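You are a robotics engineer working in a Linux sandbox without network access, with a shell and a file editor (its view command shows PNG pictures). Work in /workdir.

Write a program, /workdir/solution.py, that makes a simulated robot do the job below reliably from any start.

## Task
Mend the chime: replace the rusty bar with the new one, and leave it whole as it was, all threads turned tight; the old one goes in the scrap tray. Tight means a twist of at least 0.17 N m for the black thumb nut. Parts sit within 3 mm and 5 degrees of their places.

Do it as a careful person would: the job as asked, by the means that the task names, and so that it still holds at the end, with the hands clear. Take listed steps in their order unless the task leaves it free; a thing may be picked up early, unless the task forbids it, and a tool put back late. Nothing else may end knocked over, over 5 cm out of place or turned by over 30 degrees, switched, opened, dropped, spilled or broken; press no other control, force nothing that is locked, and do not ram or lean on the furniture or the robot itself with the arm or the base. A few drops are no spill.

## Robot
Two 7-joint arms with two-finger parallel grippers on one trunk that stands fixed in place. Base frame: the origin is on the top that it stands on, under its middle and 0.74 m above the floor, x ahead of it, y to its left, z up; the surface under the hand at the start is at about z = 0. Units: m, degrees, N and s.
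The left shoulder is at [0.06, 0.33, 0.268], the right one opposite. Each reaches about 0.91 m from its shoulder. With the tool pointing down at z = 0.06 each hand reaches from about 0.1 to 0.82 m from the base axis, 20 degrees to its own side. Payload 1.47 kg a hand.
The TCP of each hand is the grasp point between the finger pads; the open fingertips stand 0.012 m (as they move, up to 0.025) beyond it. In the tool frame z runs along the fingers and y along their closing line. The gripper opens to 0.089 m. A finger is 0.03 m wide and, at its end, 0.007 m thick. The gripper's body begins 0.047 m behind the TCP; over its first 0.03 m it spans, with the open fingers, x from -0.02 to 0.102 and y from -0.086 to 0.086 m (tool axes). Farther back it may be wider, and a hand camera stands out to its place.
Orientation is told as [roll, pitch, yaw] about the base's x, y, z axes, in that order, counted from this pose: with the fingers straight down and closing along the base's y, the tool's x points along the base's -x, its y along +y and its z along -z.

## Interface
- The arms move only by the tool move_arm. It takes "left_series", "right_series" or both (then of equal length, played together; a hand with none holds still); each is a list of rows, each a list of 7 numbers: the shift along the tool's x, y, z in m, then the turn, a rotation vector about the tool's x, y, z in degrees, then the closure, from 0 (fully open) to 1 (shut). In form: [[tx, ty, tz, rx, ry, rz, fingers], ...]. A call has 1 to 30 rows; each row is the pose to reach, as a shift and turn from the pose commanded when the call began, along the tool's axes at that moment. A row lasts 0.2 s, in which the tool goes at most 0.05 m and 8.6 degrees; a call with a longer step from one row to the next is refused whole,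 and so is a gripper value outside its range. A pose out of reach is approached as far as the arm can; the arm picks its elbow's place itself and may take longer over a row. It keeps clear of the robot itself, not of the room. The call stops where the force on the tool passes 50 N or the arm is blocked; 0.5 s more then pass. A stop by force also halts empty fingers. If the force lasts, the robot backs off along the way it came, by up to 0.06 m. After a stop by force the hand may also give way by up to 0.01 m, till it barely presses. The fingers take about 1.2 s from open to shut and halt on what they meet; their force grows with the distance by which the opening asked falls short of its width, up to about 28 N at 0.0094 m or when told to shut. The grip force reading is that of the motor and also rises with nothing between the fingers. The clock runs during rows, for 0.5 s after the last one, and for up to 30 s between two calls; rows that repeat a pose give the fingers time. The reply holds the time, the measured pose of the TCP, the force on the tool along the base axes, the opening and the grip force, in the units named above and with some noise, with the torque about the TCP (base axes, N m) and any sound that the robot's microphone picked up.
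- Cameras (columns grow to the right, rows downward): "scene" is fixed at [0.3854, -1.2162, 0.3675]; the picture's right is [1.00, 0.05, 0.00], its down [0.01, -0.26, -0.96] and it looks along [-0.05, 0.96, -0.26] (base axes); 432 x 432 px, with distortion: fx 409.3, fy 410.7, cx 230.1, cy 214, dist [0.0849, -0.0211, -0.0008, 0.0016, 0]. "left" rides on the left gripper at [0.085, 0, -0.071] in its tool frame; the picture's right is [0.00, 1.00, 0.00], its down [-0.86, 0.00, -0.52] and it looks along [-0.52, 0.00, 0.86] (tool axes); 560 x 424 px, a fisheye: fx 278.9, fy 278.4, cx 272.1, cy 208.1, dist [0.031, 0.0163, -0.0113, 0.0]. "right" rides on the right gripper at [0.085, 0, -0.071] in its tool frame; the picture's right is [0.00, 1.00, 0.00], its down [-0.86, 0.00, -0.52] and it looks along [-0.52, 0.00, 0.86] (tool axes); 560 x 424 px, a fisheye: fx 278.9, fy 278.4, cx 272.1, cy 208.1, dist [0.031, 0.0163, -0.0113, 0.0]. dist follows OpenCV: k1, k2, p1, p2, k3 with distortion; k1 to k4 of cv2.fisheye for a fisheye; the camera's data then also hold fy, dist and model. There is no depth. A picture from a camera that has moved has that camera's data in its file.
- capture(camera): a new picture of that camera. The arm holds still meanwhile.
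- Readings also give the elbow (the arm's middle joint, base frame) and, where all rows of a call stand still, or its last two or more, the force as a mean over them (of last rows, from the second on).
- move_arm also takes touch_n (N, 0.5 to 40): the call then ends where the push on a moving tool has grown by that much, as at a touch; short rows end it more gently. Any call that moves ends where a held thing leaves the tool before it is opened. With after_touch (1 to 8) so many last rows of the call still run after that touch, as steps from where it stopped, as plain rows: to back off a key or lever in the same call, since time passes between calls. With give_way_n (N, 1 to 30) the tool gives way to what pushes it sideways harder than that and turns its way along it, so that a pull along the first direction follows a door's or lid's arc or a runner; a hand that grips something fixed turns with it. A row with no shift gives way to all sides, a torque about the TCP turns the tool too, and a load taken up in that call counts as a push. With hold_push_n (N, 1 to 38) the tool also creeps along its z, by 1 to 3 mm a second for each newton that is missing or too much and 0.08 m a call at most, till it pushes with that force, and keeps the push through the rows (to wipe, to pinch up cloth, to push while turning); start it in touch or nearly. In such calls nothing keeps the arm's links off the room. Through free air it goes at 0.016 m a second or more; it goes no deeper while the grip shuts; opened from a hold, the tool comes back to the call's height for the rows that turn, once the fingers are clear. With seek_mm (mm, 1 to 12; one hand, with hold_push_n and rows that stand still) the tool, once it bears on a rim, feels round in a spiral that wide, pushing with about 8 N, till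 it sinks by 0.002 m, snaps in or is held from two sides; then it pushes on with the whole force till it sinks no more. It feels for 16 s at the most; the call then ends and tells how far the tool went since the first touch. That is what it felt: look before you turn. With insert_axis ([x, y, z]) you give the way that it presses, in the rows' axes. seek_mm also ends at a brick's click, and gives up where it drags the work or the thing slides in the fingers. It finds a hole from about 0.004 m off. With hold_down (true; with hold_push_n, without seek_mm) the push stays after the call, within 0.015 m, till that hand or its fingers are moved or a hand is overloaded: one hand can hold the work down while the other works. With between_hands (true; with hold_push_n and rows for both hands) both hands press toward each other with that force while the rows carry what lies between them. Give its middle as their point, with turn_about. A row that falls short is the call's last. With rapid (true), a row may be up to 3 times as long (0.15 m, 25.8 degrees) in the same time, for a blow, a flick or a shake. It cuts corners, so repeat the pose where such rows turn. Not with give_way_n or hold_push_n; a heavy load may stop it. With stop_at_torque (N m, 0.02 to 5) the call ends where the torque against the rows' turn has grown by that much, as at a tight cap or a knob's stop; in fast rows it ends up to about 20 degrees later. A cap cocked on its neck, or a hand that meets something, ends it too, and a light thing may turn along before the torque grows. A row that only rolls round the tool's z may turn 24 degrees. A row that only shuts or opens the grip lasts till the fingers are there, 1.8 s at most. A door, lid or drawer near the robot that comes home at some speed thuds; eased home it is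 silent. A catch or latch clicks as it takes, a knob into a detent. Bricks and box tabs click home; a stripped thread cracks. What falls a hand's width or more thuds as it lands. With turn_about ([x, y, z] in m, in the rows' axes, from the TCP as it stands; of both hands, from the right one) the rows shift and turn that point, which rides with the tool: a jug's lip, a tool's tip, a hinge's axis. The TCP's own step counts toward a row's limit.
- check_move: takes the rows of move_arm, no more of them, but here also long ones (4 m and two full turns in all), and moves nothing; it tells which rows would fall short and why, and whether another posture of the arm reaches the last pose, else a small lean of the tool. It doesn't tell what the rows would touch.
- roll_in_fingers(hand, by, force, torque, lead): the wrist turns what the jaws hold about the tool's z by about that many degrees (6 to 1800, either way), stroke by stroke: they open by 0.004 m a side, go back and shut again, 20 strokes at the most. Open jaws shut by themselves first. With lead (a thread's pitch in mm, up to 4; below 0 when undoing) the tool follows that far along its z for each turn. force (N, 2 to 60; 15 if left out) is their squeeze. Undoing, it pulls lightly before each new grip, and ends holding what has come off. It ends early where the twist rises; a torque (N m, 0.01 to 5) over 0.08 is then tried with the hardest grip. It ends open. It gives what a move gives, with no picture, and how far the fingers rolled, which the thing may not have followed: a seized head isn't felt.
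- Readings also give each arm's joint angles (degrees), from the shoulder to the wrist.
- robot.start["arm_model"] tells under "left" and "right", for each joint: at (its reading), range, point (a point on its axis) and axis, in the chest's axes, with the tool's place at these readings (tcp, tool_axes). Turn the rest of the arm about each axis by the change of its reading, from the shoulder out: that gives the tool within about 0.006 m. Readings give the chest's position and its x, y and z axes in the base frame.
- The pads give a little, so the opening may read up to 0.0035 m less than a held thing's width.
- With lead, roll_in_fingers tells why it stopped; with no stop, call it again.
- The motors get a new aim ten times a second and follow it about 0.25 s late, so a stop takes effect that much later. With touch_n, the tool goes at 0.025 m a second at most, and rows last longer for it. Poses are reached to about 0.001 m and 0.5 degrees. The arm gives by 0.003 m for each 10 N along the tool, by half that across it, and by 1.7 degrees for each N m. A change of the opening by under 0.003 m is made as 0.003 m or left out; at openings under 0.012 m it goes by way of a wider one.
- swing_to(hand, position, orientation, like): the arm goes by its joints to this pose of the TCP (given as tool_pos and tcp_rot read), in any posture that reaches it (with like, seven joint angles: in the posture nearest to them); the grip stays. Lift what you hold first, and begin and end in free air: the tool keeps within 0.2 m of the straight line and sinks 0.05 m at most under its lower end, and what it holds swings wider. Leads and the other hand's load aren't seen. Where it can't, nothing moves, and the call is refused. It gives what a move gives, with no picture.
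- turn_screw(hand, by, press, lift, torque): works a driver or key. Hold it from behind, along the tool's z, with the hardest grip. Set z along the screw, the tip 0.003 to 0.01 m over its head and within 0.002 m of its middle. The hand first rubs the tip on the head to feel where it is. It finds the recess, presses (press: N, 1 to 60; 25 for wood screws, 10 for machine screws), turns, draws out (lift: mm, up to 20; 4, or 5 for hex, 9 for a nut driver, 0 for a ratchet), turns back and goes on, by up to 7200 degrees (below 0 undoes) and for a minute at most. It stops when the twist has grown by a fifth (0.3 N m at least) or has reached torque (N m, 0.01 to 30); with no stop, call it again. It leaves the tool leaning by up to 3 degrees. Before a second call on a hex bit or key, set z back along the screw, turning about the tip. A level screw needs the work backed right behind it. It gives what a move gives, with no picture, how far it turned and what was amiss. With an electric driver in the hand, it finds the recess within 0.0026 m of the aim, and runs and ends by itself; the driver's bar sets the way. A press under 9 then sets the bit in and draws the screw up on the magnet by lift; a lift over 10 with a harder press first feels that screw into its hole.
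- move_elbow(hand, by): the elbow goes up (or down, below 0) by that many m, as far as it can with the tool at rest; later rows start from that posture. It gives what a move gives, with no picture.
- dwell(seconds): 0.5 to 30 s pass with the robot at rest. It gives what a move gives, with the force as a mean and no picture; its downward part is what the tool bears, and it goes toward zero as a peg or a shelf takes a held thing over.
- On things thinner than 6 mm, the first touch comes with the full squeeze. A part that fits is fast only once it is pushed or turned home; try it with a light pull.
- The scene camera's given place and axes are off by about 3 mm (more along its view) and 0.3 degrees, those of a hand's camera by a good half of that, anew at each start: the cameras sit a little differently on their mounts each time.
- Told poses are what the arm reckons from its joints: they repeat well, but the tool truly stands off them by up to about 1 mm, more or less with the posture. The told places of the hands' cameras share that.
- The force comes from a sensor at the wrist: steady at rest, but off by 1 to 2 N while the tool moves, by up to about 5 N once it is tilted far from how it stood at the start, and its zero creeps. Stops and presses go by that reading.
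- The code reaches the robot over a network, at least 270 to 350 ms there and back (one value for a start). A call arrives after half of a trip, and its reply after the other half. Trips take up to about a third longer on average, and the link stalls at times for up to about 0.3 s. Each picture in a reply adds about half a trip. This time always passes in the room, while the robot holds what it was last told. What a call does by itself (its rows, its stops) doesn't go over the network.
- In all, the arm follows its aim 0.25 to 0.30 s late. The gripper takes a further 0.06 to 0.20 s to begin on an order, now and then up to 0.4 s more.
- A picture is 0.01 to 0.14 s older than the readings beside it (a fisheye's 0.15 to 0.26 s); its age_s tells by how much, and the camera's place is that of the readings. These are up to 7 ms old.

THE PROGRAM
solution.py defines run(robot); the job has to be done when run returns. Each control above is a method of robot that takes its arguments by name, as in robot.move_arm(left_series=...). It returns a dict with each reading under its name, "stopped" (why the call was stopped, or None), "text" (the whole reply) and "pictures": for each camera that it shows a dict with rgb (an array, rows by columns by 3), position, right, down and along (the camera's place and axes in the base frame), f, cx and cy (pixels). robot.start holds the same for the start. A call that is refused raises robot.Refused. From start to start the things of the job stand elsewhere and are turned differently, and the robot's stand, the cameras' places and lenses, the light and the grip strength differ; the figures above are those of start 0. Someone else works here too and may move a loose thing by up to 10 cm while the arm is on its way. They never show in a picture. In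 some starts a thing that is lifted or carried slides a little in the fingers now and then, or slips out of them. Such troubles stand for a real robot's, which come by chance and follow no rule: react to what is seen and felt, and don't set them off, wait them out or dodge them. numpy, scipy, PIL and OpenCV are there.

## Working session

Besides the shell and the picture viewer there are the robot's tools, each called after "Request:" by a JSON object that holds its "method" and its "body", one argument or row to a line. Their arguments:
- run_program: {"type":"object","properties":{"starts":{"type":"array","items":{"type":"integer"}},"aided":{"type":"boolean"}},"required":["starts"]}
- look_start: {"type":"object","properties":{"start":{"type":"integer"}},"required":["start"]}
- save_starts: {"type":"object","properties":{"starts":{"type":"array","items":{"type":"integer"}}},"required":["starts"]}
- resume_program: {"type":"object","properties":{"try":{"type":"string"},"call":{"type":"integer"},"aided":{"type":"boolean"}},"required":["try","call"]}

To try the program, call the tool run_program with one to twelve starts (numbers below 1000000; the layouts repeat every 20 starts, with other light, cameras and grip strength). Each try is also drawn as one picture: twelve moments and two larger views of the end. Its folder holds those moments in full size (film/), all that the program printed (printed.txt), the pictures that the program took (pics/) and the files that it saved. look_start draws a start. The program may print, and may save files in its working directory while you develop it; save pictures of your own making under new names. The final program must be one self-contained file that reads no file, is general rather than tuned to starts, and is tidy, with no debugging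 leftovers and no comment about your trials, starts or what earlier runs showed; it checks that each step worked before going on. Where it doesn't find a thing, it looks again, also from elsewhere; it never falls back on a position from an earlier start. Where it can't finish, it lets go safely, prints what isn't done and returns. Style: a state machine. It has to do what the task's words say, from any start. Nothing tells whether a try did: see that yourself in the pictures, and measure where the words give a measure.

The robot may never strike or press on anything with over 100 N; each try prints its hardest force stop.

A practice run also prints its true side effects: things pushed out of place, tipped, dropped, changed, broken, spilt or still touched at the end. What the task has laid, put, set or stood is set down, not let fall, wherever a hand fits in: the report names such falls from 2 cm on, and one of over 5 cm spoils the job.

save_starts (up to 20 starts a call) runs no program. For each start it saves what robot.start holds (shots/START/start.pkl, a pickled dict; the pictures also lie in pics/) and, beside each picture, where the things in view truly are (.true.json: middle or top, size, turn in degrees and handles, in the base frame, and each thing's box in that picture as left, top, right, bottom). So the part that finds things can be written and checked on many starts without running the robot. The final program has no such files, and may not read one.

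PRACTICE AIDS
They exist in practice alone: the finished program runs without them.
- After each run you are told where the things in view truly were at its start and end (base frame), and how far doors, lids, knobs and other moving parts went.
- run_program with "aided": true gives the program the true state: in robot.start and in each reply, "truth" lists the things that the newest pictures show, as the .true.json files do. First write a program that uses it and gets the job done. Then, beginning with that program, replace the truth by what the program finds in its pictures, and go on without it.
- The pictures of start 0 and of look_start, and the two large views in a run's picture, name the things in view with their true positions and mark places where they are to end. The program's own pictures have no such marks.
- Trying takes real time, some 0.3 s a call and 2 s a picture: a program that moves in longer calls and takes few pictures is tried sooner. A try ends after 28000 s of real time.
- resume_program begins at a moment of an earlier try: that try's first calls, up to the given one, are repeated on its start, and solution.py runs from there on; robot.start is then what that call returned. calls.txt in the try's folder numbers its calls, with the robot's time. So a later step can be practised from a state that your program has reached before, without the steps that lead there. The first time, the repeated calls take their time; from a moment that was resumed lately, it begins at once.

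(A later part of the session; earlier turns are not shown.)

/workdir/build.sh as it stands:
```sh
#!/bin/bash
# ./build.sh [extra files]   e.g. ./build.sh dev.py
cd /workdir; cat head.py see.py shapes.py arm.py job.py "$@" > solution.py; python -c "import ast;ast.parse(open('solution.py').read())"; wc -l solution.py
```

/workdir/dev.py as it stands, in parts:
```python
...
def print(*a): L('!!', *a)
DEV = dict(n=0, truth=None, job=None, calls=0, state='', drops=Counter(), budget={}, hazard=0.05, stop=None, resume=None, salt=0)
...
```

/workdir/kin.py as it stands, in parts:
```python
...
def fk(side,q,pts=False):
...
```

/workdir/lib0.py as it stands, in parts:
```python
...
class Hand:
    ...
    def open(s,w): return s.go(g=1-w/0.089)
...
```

Request:
{"method": "resume_program", "body": {
  "try": "042_start222",
  "call": 417
}}

```text
start 222: the program ran to its end; ended at 1352 s after 35 calls; force stops 0; side effects: none; picture: runs/045_start222/film.png
truly, at the start (base frame, m): new bar middle [0.369, -0.429, 0.019], turned -36.0 degrees; chime cover middle [0.226, -0.198, 0.057], turned -45.0 degrees; scrap tray top [0.544, -0.552, 0.004], turned -45.0 degrees; leaflet middle [0.572, -0.105, 0.133], turned -32.0 degrees; card rest middle [0.369, -0.429, 0.009], turned -36.0 degrees; scrap tray middle [0.544, -0.552, 0.013], turned -45.0 degrees; door chime base middle [0.226, -0.198, 0.03], turned -45.0 degrees
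truly, at the end (base frame, m): brass tone bar middle [0.259, -0.164, 0.052], turned -44.0 degrees; new bar middle [0.195, -0.23, 0.052], turned -43.0 degrees; black thumb nut middle [0.106, -0.144, 0.026], turned -149.0 degrees; black thumb nut middle [0.227, -0.262, 0.062], turned 5.0 degrees; black thumb nut middle [0.227, -0.133, 0.062], turned -44.0 degrees; black thumb nut middle [0.292, -0.196, 0.062], turned -44.0 degrees; chime cover middle [0.394, -0.675, 0.039], turned -45.0 degrees; rusty bar middle [0.545, -0.551, 0.006], turned -45.0 degrees; scrap tray top [0.544, -0.552, 0.004], turned -45.0 degrees; door chime base middle [0.227, -0.197, 0.03], turned -44.0 degrees; card rest middle [0.365, -0.431, 0.009], turned -33.0 degrees; scrap tray middle [0.544, -0.552, 0.013], turned -45.0 degrees; leaflet middle [0.572, -0.105, 0.133], turned -32.0 degrees
tight True
after roll_nut [ 46. -45.  83.] hd 15 [72, 36, 2, 89, -1, 53, 90] 0.1 0.0372 [0.5, 0.1, 0.5]
rise the left arm fell short: out of reach [ 45. -45. 166.] hd -140 [49, 35, 32, 84, -19, 66, -54] 0.1 0.0372 [0.5, 0.1, 0.4]
back_off ok [  0.  -1. 165.] hd -140 [41, 22, 35, 102, -15, 59, -57] 0.1 0.0884 [0.6, 0.1, 0.4]
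travel ok [ 46. -47. 115.] hd 15 [63, 35, 13, 87, -8, 58, 94] 0.0 0.0384 [0.5, 0.3, 0.4]
rise the left arm fell short: out of reach [ 45. -46. 161.] hd -150 [42, 39, 43, 83, -27, 68, -59] 0.1 0.0384 [0.5, 0.1, 0.4]
back_off ok [ -0.  -1. 162.] hd -150 [31, 27, 47, 102, -22, 61, -62] 0.0 0.0888 [0.6, 0.2, 0.3]
travel ok [ 45. -47. 116.] hd 15 [58, 36, 19, 87, -13, 58, 96] 0.0 0.038 [0.6, 0.3, 0.3]
inner z 0.081 row k = heading -76-4k: left hand would fall short: row 9, 10, 11, 12, 13, 14, 15, 16, 17, 18, 19, 20, 21, 22, 23, 24, 25, 26, 27, 28, 29, 30 (row 9: the arm would meet the r
inner z 0.088 row k = heading -76-4k: left hand would fall short: row 9, 10, 11, 12, 13, 14, 15, 16, 17, 18, 19, 20, 21, 22, 23, 24, 25, 26, 27, 28, 29, 30 (row 9: the arm would meet the o
inner z 0.1005 row k = heading -76-4k: left hand would fall short: row 9, 10, 11, 12, 13, 14, 15, 16, 17, 18, 19, 20, 21, 22, 23, 24, 25, 26, 27, 28, 29, 30 (row 9: the arm would meet the o
inner z 0.115 row k = heading -76-4k: left hand would fall short: row 9, 10, 11, 12, 13, 14, 15, 16, 17, 18, 19, 20, 21, 22, 23, 24, 25, 26, 27, 28, 29, 30 (row 9: the arm would meet the o
inner z 0.14 row k = heading -76-4k: left hand would fall short: row 11, 12, 13, 14, 15, 16, 17, 18, 19, 20, 21, 22, 23, 24, 25, 26, 27, 28, 29, 30 (row 11: the arm would meet the other a
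inner z 0.175 row k = heading -76-4k: left hand would fall short: row 10, 11, 12, 13, 14, 15, 16, 17, 18, 19, 20, 21, 22, 23, 24, 25, 26, 27, 28, 29, 30 (row 10: the arm would meet the oth
```

```bash
cd /workdir && cp vers/v6.py solution.py
```

```text
(no output)
```

```bash
cd /workdir && python - <<'EOF'
import glob,re,numpy as np,collections
from kin import fk
D=collections.defaultdict(list)
for f in sorted(glob.glob('runs/027_*/log.txt')+glob.glob('runs/03[0-8]_*/log.txt')):
    s=int(f.split('start')[1].split('/')[0])%20
    if s==19: continue
    lines=[l for l in open(f) if re.match(r'  [.*] ',l)]
    for i,l in enumerate(lines):
        if 'fingers rolled' not in l: continue
        m=re.match(r'  [.*] (\d+) l \S+ \[\s*(\S+)\s+(\S+)\s+(\S+)\].* J \[(.*?)\]',l)
        J=eval('['+m.group(5)+']'); R=fk('left',J)[1]; h=np.degrees(np.arctan2(R[1,0],R[0,0]))
        if J[6]<-20 and h>0: h-=360
        nxt=lines[i+1] if i+1<len(lines) else ''
        key=('inner' if float(m.group(2))<0 else 'outer','undo' if "'by': -" in l else 'tighten','last' if 'stopped' in l else 'mid', {14:'L14',16:'L16'}.get(s,'std'))
        D[key].append(f"{h:.0f}"+('!' if 'out of reach' in nxt or 'out of reach' in l else ''))
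for k,v in sorted(D.items()):
    if k[2]=='last' or k[0]=='inner' and k[3]=='std': print(k,' '.join(sorted(v,key=lambda x:float(x.strip('!')))))
EOF
```

```text
('inner', 'tighten', 'last', 'L14') -192 -190 -183
('inner', 'tighten', 'last', 'L16') -194 -178 -172
('inner', 'tighten', 'last', 'std') -178 -77 -66 -65 -17 -16 -16 -13 -13 -11 -8 -7 -6 -5 -4 1 1 2 4 5 8 42 77
('inner', 'tighten', 'mid', 'std') -267 -266 -103 -87 -87 -86 -86 -86 -86 -86 -86 -86 -86 -85 -85 -85 -85 -85 -85 -85 -85 -85 -85 -85 -85 -85 -85 -85 -85 -85 -85 -85 -85 -85 -85 -85 -85 -85 -84 -84 -84 -84 -84 -84 -84 -84 -84 -84 -84
('inner', 'undo', 'last', 'L14') 69 75 76 76 77 78
('inner', 'undo', 'last', 'L16') 85 86 88
('inner', 'undo', 'last', 'std') 75 76 77 77 77 77 77 83 84 93 93 94 94 94 95 95 95 95 95 95 96 96 96 104 104 104 104 104 104 104 104 105 105 105 105
('inner', 'undo', 'mid', 'std') 74 75 75 75 75 75 75 75 75 76 76 76 76 76 76 76 76 76 76 76 76 76 76 76 77 77 77 77 77 77 94 94 94 95 95 95 95 96 96 96 96 103 103 103 103 104 104 104 104 104 104 104 104 104 104 104 104 104 104 104 104 104 104 104 104 104 105 105 105 105 105 105 105 105 105 105 105 105 105 105 105 105 105 105 106 106
('outer', 'tighten', 'last', 'L14') -16 -5 4
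('outer', 'tighten', 'last', 'L16') -191 -180 -180
('outer', 'tighten', 'last', 'std') -212 -208 -197 -196 -192 -191 -189 -187 -187 -186 -186 -183 -183 -181 -168 -82 -79 -77 -54 -17 -2 54
('outer', 'undo', 'last', 'L14') 103 104 104 104 105 105
('outer', 'undo', 'last', 'L16') 113 115 116
('outer', 'undo', 'last', 'std') 103 103 104 104 104 104 104 104 104 104 104 104 104 104 105 105 105 105 105 105 105 105 105 105 105 105 105 105 105 105 105 106 106 106 106
```

```bash
cd /workdir && ./build.sh && cp solution.py vers/v7.py && diff vers/v6.py vers/v7.py; grep -c "DEV\|pickle\|open(" solution.py
```

```text
1383 solution.py
1137a1138,1149
>     def roll_nut(self, foot, **options):
>         """Rolls the nut on a stud until that stops; False where it does not.
> 
>         The empty hand then turns back, since its camera may have no room to rise by the near arm.
>         """
>         far = self.far
>         far.settle(hand(foot.p + UP * NUT.grip.height, self.heading(60)))
>         stopped = any(far.roll(**options) for _ in range(6))
>         if far.read("grasp_force") < 5:
>             far.go(far.aim.p, self.heading(60))
>         return stopped
> 
1143,1144c1155
<             far.settle(hand(foot.p + UP * NUT.grip.height, self.heading(60)))
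<             if not any(far.roll(by=-1800, lead=-1.0) for _ in range(6)) or far.read("grasp_force") < 5:
---
>             if not self.roll_nut(foot, by=-1800, lead=-1.0) or far.read("grasp_force") < 5:
1254c1265
<         far, u = self.far, self.to_fit[0]
---
>         u = self.to_fit[0]
1261,1262c1272
<         far.settle(hand(foot.p + UP * NUT.grip.height, self.heading(60)))
<         if not any(far.roll(by=1800, lead=1.0, torque=0.25) for _ in range(5)):
---
>         if not self.roll_nut(foot, by=1800, lead=1.0, torque=0.25):
1332c1342,1347
<                 arm.rise(TRAVEL, step=0.015)
---
>                 try:
>                     arm.rise(TRAVEL, step=0.015)
>                 except Setback:
>                     if not self.chime or arm.aim.p[2] < HOVER:
>                         raise
>                     arm.go(at_height(self.chime.pose.p, arm.aim.p[2]))  # there is room to rise from here
0
```

Request:
{"method": "run_program", "body": {
  "starts": [222,321,323,325,328,330,332,334,335,336,337,339]
}}

```text
start 222: the program ran to its end; ended at 1502 s after 433 calls; force stops 0; side effects: none; picture: runs/046_start222/film.png
truly, at the start (base frame, m): new bar middle [0.369, -0.429, 0.019], turned -36.0 degrees; chime cover middle [0.226, -0.198, 0.057], turned -45.0 degrees; scrap tray top [0.544, -0.552, 0.004], turned -45.0 degrees; leaflet middle [0.572, -0.105, 0.133], turned -32.0 degrees; card rest middle [0.369, -0.429, 0.009], turned -36.0 degrees; scrap tray middle [0.544, -0.552, 0.013], turned -45.0 degrees; door chime base middle [0.226, -0.198, 0.03], turned -45.0 degrees
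truly, at the end (base frame, m): brass tone bar middle [0.261, -0.161, 0.052], turned -46.0 degrees; new bar middle [0.195, -0.224, 0.052], turned -46.0 degrees; black thumb nut middle [0.227, -0.258, 0.062], turned -19.0 degrees; black thumb nut middle [0.23, -0.129, 0.062], turned -59.0 degrees; black thumb nut middle [0.293, -0.193, 0.062], turned -66.0 degrees; chime cover middle [0.228, -0.193, 0.057], turned -46.0 degrees; rusty bar middle [0.545, -0.551, 0.006], turned -45.0 degrees; scrap tray top [0.544, -0.552, 0.004], turned -45.0 degrees; card rest middle [0.369, -0.429, 0.009], turned -36.0 degrees; door chime base middle [0.228, -0.193, 0.03], turned -46.0 degrees; leaflet middle [0.572, -0.105, 0.133], turned -32.0 degrees; scrap tray middle [0.544, -0.552, 0.013], turned -45.0 degrees
The chime is mended.

start 321: the program ran to its end; ended at 1668 s after 556 calls; force stops 0; side effects: none; picture: runs/046_start321/film.png
truly, at the start (base frame, m): new bar middle [0.338, -0.452, 0.019], turned -37.0 degrees; chime cover middle [0.226, -0.198, 0.057], turned -45.0 degrees; scrap tray top [0.544, -0.552, 0.004], turned -45.0 degrees; leaflet middle [0.618, -0.076, 0.133], turned -52.0 degrees; card rest middle [0.338, -0.452, 0.009], turned -37.0 degrees; scrap tray middle [0.544, -0.552, 0.013], turned -45.0 degrees; door chime base middle [0.226, -0.198, 0.03], turned -45.0 degrees
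truly, at the end (base frame, m): brass tone bar middle [0.26, -0.165, 0.052], turned -45.0 degrees; new bar middle [0.195, -0.229, 0.052], turned -46.0 degrees; black thumb nut middle [0.227, -0.261, 0.062], turned -36.0 degrees; black thumb nut middle [0.228, -0.133, 0.062], turned -56.0 degrees; black thumb nut middle [0.292, -0.197, 0.062], turned -61.0 degrees; chime cover middle [0.227, -0.197, 0.057], turned -45.0 degrees; rusty bar middle [0.544, -0.55, 0.006], turned -45.0 degrees; scrap tray top [0.544, -0.552, 0.004], turned -45.0 degrees; card rest middle [0.339, -0.452, 0.009], turned -37.0 degrees; door chime base middle [0.227, -0.197, 0.03], turned -45.0 degrees; scrap tray middle [0.544, -0.552, 0.013], turned -45.0 degrees; leaflet middle [0.618, -0.076, 0.133], turned -52.0 degrees
undoing the thumb nuts: the thumb nut slipped from the fingers
The chime is mended.

start 323: the program ran to its end; ended at 1329 s after 416 calls; force stops 0; side effects: none; picture: runs/046_start323/film.png
truly, at the start (base frame, m): new bar middle [0.413, -0.37, 0.019], turned -78.0 degrees; chime cover middle [0.226, -0.198, 0.057], turned -45.0 degrees; scrap tray top [0.544, -0.552, 0.004], turned -45.0 degrees; leaflet middle [0.569, -0.05, 0.133], turned -49.0 degrees; card rest middle [0.413, -0.37, 0.009], turned -78.0 degrees; scrap tray middle [0.544, -0.552, 0.013], turned -45.0 degrees; door chime base middle [0.226, -0.198, 0.03], turned -45.0 degrees
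truly, at the end (base frame, m): brass tone bar middle [0.262, -0.162, 0.052], turned -45.0 degrees; new bar middle [0.197, -0.225, 0.052], turned -45.0 degrees; black thumb nut middle [0.228, -0.258, 0.062], turned -30.0 degrees; black thumb nut middle [0.23, -0.13, 0.062], turned -59.0 degrees; black thumb nut middle [0.293, -0.194, 0.062], turned -59.0 degrees; chime cover middle [0.229, -0.194, 0.057], turned -45.0 degrees; rusty bar middle [0.544, -0.551, 0.006], turned -45.0 degrees; scrap tray top [0.544, -0.552, 0.004], turned -45.0 degrees; card rest middle [0.413, -0.37, 0.009], turned -78.0 degrees; door chime base middle [0.229, -0.194, 0.03], turned -45.0 degrees; scrap tray middle [0.544, -0.552, 0.013], turned -45.0 degrees; leaflet middle [0.569, -0.05, 0.133], turned -49.0 degrees
The chime is mended.

start 325: the program ran to its end; ended at 1529 s after 654 calls; force stops 0; side effects: none; picture: runs/046_start325/film.png
truly, at the start (base frame, m): new bar middle [0.467, -0.325, 0.019], turned -84.0 degrees; chime cover middle [0.226, -0.198, 0.057], turned -45.0 degrees; scrap tray top [0.544, -0.552, 0.004], turned -45.0 degrees; leaflet middle [0.611, -0.051, 0.133], turned -50.0 degrees; card rest middle [0.467, -0.325, 0.009], turned -84.0 degrees; door chime base middle [0.226, -0.198, 0.03], turned -45.0 degrees; scrap tray middle [0.544, -0.552, 0.013], turned -45.0 degrees
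truly, at the end (base frame, m): 
scrapping the rusty bar: the rusty bar slipped from the fingers
scrapping the rusty bar: something keeps the fingers from the rusty bar
scrapping the rusty bar: something keeps the fingers from the rusty bar
tightening the thumb nuts: the left arm fell short: out of reach
tightening the thumb nuts: the left arm fell short: out of reach
tightening the thumb nuts: the left arm fell short: out of reach
tightening the thumb nuts: the left arm fell short: out of reach
tightening the thumb nuts: the left arm fell short: out of reach
tightening the thumb nuts: the left arm fell short: out of reach
tightening the thumb nuts: the left arm fell short: out of reach
tightening the thumb nuts: the left arm fell short: out of reach
tightening the thumb nuts: the left arm fell short: out of reach
tightening the thumb nuts: the left arm fell short: out of reach
tightening the thumb nuts: the left arm fell short: out of reach
tightening the thumb nuts: the left arm fell short: out of reach
tightening the thumb nuts: the left arm fell short: out of reach
tightening the thumb nuts: the left arm fell short: out of reach
tightening the thumb nuts: the left arm fell short: out of reach
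tightening the thumb nuts: the left arm fell short: out of reach
tightening the thumb nuts: the left arm fell short: out of reach
tightening the thumb nuts: the left arm fell short: out of reach
tightening the thumb nuts: the left arm fell short: out of reach
Not done: tightening the thumb nuts, putting the cover on, clearing the hands.

start 328: the program ran to its end; ended at 1395 s after 427 calls; force stops 0; side effects: none; picture: runs/046_start328/film.png
truly, at the start (base frame, m): new bar middle [0.313, -0.452, 0.019], turned -13.0 degrees; chime cover middle [0.226, -0.198, 0.057], turned -45.0 degrees; scrap tray top [0.544, -0.552, 0.004], turned -45.0 degrees; leaflet middle [0.651, -0.118, 0.133], turned -36.0 degrees; door chime base middle [0.226, -0.198, 0.03], turned -45.0 degrees; card rest middle [0.313, -0.452, 0.009], turned -13.0 degrees; scrap tray middle [0.544, -0.552, 0.013], turned -45.0 degrees
truly, at the end (base frame, m): brass tone bar middle [0.26, -0.162, 0.052], turned -46.0 degrees; new bar middle [0.194, -0.224, 0.052], turned -46.0 degrees; black thumb nut middle [0.226, -0.258, 0.062], turned -1.0 degrees; black thumb nut middle [0.229, -0.13, 0.062], turned -62.0 degrees; black thumb nut middle [0.292, -0.194, 0.062], turned -64.0 degrees; chime cover middle [0.227, -0.194, 0.057], turned -45.0 degrees; rusty bar middle [0.544, -0.551, 0.006], turned -45.0 degrees; scrap tray top [0.544, -0.552, 0.004], turned -45.0 degrees; card rest middle [0.313, -0.452, 0.009], turned -13.0 degrees; door chime base middle [0.227, -0.194, 0.03], turned -46.0 degrees; scrap tray middle [0.544, -0.552, 0.013], turned -45.0 degrees; leaflet middle [0.651, -0.118, 0.133], turned -36.0 degrees
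The chime is mended.

start 330: the program ran to its end; ended at 1320 s after 435 calls; force stops 0; side effects: none; picture: runs/046_start330/film.png
truly, at the start (base frame, m): new bar middle [0.341, -0.473, 0.019], turned -41.0 degrees; chime cover middle [0.226, -0.198, 0.057], turned -45.0 degrees; scrap tray top [0.544, -0.552, 0.004], turned -45.0 degrees; card rest middle [0.341, -0.473, 0.009], turned -41.0 degrees; door chime base middle [0.226, -0.198, 0.03], turned -45.0 degrees; leaflet middle [0.653, -0.177, 0.133], turned -60.0 degrees; scrap tray middle [0.544, -0.552, 0.013], turned -45.0 degrees
truly, at the end (base frame, m): brass tone bar middle [0.259, -0.16, 0.052], turned -46.0 degrees; new bar middle [0.194, -0.223, 0.052], turned -46.0 degrees; black thumb nut middle [0.225, -0.256, 0.062], turned -7.0 degrees; black thumb nut middle [0.228, -0.128, 0.062], turned -57.0 degrees; black thumb nut middle [0.291, -0.192, 0.062], turned -59.0 degrees; chime cover middle [0.226, -0.192, 0.057], turned -46.0 degrees; rusty bar middle [0.544, -0.552, 0.006], turned -45.0 degrees; scrap tray top [0.545, -0.551, 0.004], turned -45.0 degrees; card rest middle [0.341, -0.473, 0.009], turned -41.0 degrees; door chime base middle [0.226, -0.192, 0.03], turned -46.0 degrees; scrap tray middle [0.545, -0.551, 0.013], turned -45.0 degrees; leaflet middle [0.653, -0.177, 0.133], turned -60.0 degrees
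The chime is mended.

start 332: the program ran to its end; ended at 1324 s after 436 calls; force stops 0; side effects: none; picture: runs/046_start332/film.png
truly, at the start (base frame, m): new bar middle [0.337, -0.446, 0.019], turned -45.0 degrees; chime cover middle [0.226, -0.198, 0.057], turned -45.0 degrees; scrap tray top [0.544, -0.552, 0.004], turned -45.0 degrees; leaflet middle [0.535, -0.134, 0.133], turned -47.0 degrees; card rest middle [0.337, -0.446, 0.009], turned -45.0 degrees; scrap tray middle [0.544, -0.552, 0.013], turned -45.0 degrees; door chime base middle [0.226, -0.198, 0.03], turned -45.0 degrees
truly, at the end (base frame, m): brass tone bar middle [0.26, -0.16, 0.052], turned -45.0 degrees; new bar middle [0.194, -0.223, 0.052], turned -45.0 degrees; black thumb nut middle [0.226, -0.257, 0.062], turned -14.0 degrees; black thumb nut middle [0.228, -0.128, 0.062], turned -59.0 degrees; black thumb nut middle [0.291, -0.192, 0.062], turned -62.0 degrees; chime cover middle [0.227, -0.192, 0.057], turned -45.0 degrees; rusty bar middle [0.545, -0.552, 0.006], turned -44.0 degrees; scrap tray top [0.545, -0.551, 0.004], turned -45.0 degrees; card rest middle [0.337, -0.445, 0.009], turned -45.0 degrees; leaflet middle [0.535, -0.134, 0.133], turned -47.0 degrees; door chime base middle [0.227, -0.192, 0.03], turned -45.0 degrees; scrap tray middle [0.545, -0.551, 0.013], turned -45.0 degrees
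The chime is mended.

start 334: the program ran to its end; ended at 1396 s after 459 calls; force stops 0; side effects: none; picture: runs/046_start334/film.png
truly, at the start (base frame, m): new bar middle [0.421, -0.334, 0.019], turned -26.0 degrees; chime cover middle [0.191, -0.163, 0.057], turned -45.0 degrees; scrap tray top [0.509, -0.516, 0.004], turned -45.0 degrees; leaflet middle [0.472, -0.076, 0.133], turned -37.0 degrees; scrap tray middle [0.509, -0.516, 0.013], turned -45.0 degrees; card rest middle [0.421, -0.334, 0.009], turned -26.0 degrees; door chime base middle [0.191, -0.163, 0.03], turned -45.0 degrees
truly, at the end (base frame, m): brass tone bar middle [0.225, -0.125, 0.052], turned -46.0 degrees; new bar middle [0.16, -0.189, 0.052], turned -46.0 degrees; black thumb nut middle [0.19, -0.221, 0.062], turned -18.0 degrees; black thumb nut middle [0.194, -0.092, 0.062], turned -62.0 degrees; black thumb nut middle [0.256, -0.157, 0.062], turned -65.0 degrees; chime cover middle [0.192, -0.157, 0.057], turned -46.0 degrees; rusty bar middle [0.509, -0.516, 0.006], turned -45.0 degrees; scrap tray top [0.509, -0.516, 0.004], turned -45.0 degrees; card rest middle [0.421, -0.333, 0.009], turned -26.0 degrees; leaflet middle [0.472, -0.076, 0.133], turned -37.0 degrees; door chime base middle [0.192, -0.157, 0.03], turned -46.0 degrees; scrap tray middle [0.509, -0.516, 0.013], turned -45.0 degrees
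putting the cover on: the cover is no longer where it was
The chime is mended.

start 335: the program ran to its end; ended at 1423 s after 464 calls; force stops 0; side effects: none; picture: runs/046_start335/film.png
truly, at the start (base frame, m): new bar middle [0.359, -0.438, 0.019], turned -42.0 degrees; chime cover middle [0.226, -0.198, 0.057], turned -45.0 degrees; scrap tray top [0.544, -0.552, 0.004], turned -45.0 degrees; leaflet middle [0.574, -0.114, 0.133], turned -62.0 degrees; door chime base middle [0.226, -0.198, 0.03], turned -45.0 degrees; card rest middle [0.359, -0.438, 0.009], turned -42.0 degrees; scrap tray middle [0.544, -0.552, 0.013], turned -45.0 degrees
truly, at the end (base frame, m): brass tone bar middle [0.259, -0.164, 0.052], turned -45.0 degrees; new bar middle [0.194, -0.229, 0.052], turned -45.0 degrees; black thumb nut middle [0.226, -0.261, 0.062], turned -3.0 degrees; black thumb nut middle [0.227, -0.132, 0.062], turned -65.0 degrees; black thumb nut middle [0.291, -0.196, 0.062], turned -68.0 degrees; chime cover middle [0.227, -0.196, 0.057], turned -45.0 degrees; rusty bar middle [0.544, -0.552, 0.006], turned -45.0 degrees; scrap tray top [0.545, -0.551, 0.004], turned -45.0 degrees; card rest middle [0.359, -0.438, 0.009], turned -42.0 degrees; door chime base middle [0.227, -0.196, 0.03], turned -45.0 degrees; leaflet middle [0.574, -0.114, 0.133], turned -62.0 degrees; scrap tray middle [0.545, -0.551, 0.013], turned -45.0 degrees
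The chime is mended.

start 336: the program ran to its end; ended at 1302 s after 429 calls; force stops 0; side effects: none; picture: runs/046_start336/film.png
truly, at the start (base frame, m): new bar middle [0.428, -0.345, 0.019], turned -38.0 degrees; chime cover middle [0.262, -0.163, 0.057], turned -45.0 degrees; scrap tray top [0.58, -0.516, 0.004], turned -45.0 degrees; leaflet middle [0.573, -0.095, 0.133], turned -28.0 degrees; card rest middle [0.428, -0.345, 0.009], turned -38.0 degrees; scrap tray middle [0.58, -0.516, 0.013], turned -45.0 degrees; door chime base middle [0.262, -0.163, 0.03], turned -45.0 degrees
truly, at the end (base frame, m): brass tone bar middle [0.296, -0.129, 0.052], turned -46.0 degrees; new bar middle [0.23, -0.192, 0.052], turned -46.0 degrees; black thumb nut middle [0.261, -0.225, 0.062], turned -5.0 degrees; black thumb nut middle [0.265, -0.097, 0.062], turned -62.0 degrees; black thumb nut middle [0.328, -0.161, 0.062], turned -65.0 degrees; chime cover middle [0.263, -0.161, 0.057], turned -46.0 degrees; rusty bar middle [0.58, -0.517, 0.006], turned -45.0 degrees; scrap tray top [0.581, -0.516, 0.004], turned -45.0 degrees; card rest middle [0.428, -0.345, 0.009], turned -39.0 degrees; leaflet middle [0.573, -0.095, 0.133], turned -28.0 degrees; door chime base middle [0.263, -0.161, 0.03], turned -46.0 degrees; scrap tray middle [0.581, -0.516, 0.013], turned -45.0 degrees
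The chime is mended.

start 337: the program ran to its end; ended at 1384 s after 446 calls; force stops 0; side effects: none; picture: runs/046_start337/film.png
truly, at the start (base frame, m): new bar middle [0.379, -0.393, 0.019], turned -64.0 degrees; chime cover middle [0.226, -0.198, 0.057], turned -45.0 degrees; scrap tray top [0.544, -0.552, 0.004], turned -45.0 degrees; leaflet middle [0.627, -0.084, 0.133], turned -41.0 degrees; card rest middle [0.379, -0.393, 0.009], turned -64.0 degrees; door chime base middle [0.226, -0.198, 0.03], turned -45.0 degrees; scrap tray middle [0.544, -0.552, 0.013], turned -45.0 degrees
truly, at the end (base frame, m): brass tone bar middle [0.261, -0.163, 0.052], turned -45.0 degrees; new bar middle [0.196, -0.227, 0.052], turned -45.0 degrees; black thumb nut middle [0.227, -0.26, 0.062], turned -2.0 degrees; black thumb nut middle [0.23, -0.131, 0.062], turned -61.0 degrees; black thumb nut middle [0.293, -0.195, 0.062], turned -66.0 degrees; chime cover middle [0.229, -0.195, 0.057], turned -45.0 degrees; rusty bar middle [0.543, -0.553, 0.006], turned -45.0 degrees; scrap tray top [0.545, -0.551, 0.004], turned -45.0 degrees; card rest middle [0.38, -0.393, 0.009], turned -64.0 degrees; door chime base middle [0.229, -0.195, 0.03], turned -45.0 degrees; scrap tray middle [0.545, -0.551, 0.013], turned -45.0 degrees; leaflet middle [0.627, -0.084, 0.133], turned -41.0 degrees
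The chime is mended.

start 339: the program ran to its end; ended at 1290 s after 419 calls; force stops 0; side effects: none; picture: runs/046_start339/film.png
truly, at the start (base frame, m): new bar middle [0.478, 0.315, 0.019], turned 33.0 degrees; chime cover middle [0.233, 0.191, 0.057], turned 45.0 degrees; scrap tray top [0.587, 0.509, 0.004], turned 45.0 degrees; leaflet middle [0.285, 0.604, 0.133], turned 36.0 degrees; scrap tray middle [0.587, 0.509, 0.013], turned 45.0 degrees; card rest middle [0.478, 0.315, 0.009], turned 33.0 degrees; door chime base middle [0.233, 0.191, 0.03], turned 45.0 degrees
truly, at the end (base frame, m): chime cover middle [0.233, 0.188, 0.057], turned 44.0 degrees; rusty bar middle [0.587, 0.51, 0.006], turned 45.0 degrees; scrap tray top [0.587, 0.509, 0.004], turned 45.0 degrees; card rest middle [0.478, 0.315, 0.009], turned 33.0 degrees; leaflet middle [0.285, 0.604, 0.133], turned 36.0 degrees; door chime base middle [0.233, 0.188, 0.03], turned 44.0 degrees; scrap tray middle [0.587, 0.509, 0.013], turned 45.0 degrees
The chime is mended.
```

```bash
cd /workdir; cmp solution.py vers/v7.py && echo same; ls runs/046_start325; cat runs/046_start325/printed.txt; ls runs/046_start325/pics | wc -l
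```

```text
same
calls.txt
film
film.png
pics
printed.txt
solution.py
scrapping the rusty bar: the rusty bar slipped from the fingers
scrapping the rusty bar: something keeps the fingers from the rusty bar
scrapping the rusty bar: something keeps the fingers from the rusty bar
tightening the thumb nuts: the left arm fell short: out of reach
tightening the thumb nuts: the left arm fell short: out of reach
tightening the thumb nuts: the left arm fell short: out of reach
tightening the thumb nuts: the left arm fell short: out of reach
tightening the thumb nuts: the left arm fell short: out of reach
tightening the thumb nuts: the left arm fell short: out of reach
tightening the thumb nuts: the left arm fell short: out of reach
tightening the thumb nuts: the left arm fell short: out of reach
tightening the thumb nuts: the left arm fell short: out of reach
tightening the thumb nuts: the left arm fell short: out of reach
tightening the thumb nuts: the left arm fell short: out of reach
tightening the thumb nuts: the left arm fell short: out of reach
tightening the thumb nuts: the left arm fell short: out of reach
tightening the thumb nuts: the left arm fell short: out of reach
tightening the thumb nuts: the left arm fell short: out of reach
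tightening the thumb nuts: the left arm fell short: out of reach
tightening the thumb nuts: the left arm fell short: out of reach
tightening the thumb nuts: the left arm fell short: out of reach
tightening the thumb nuts: the left arm fell short: out of reach
Not done: tightening the thumb nuts, putting the cover on, clearing the hands.
330
```

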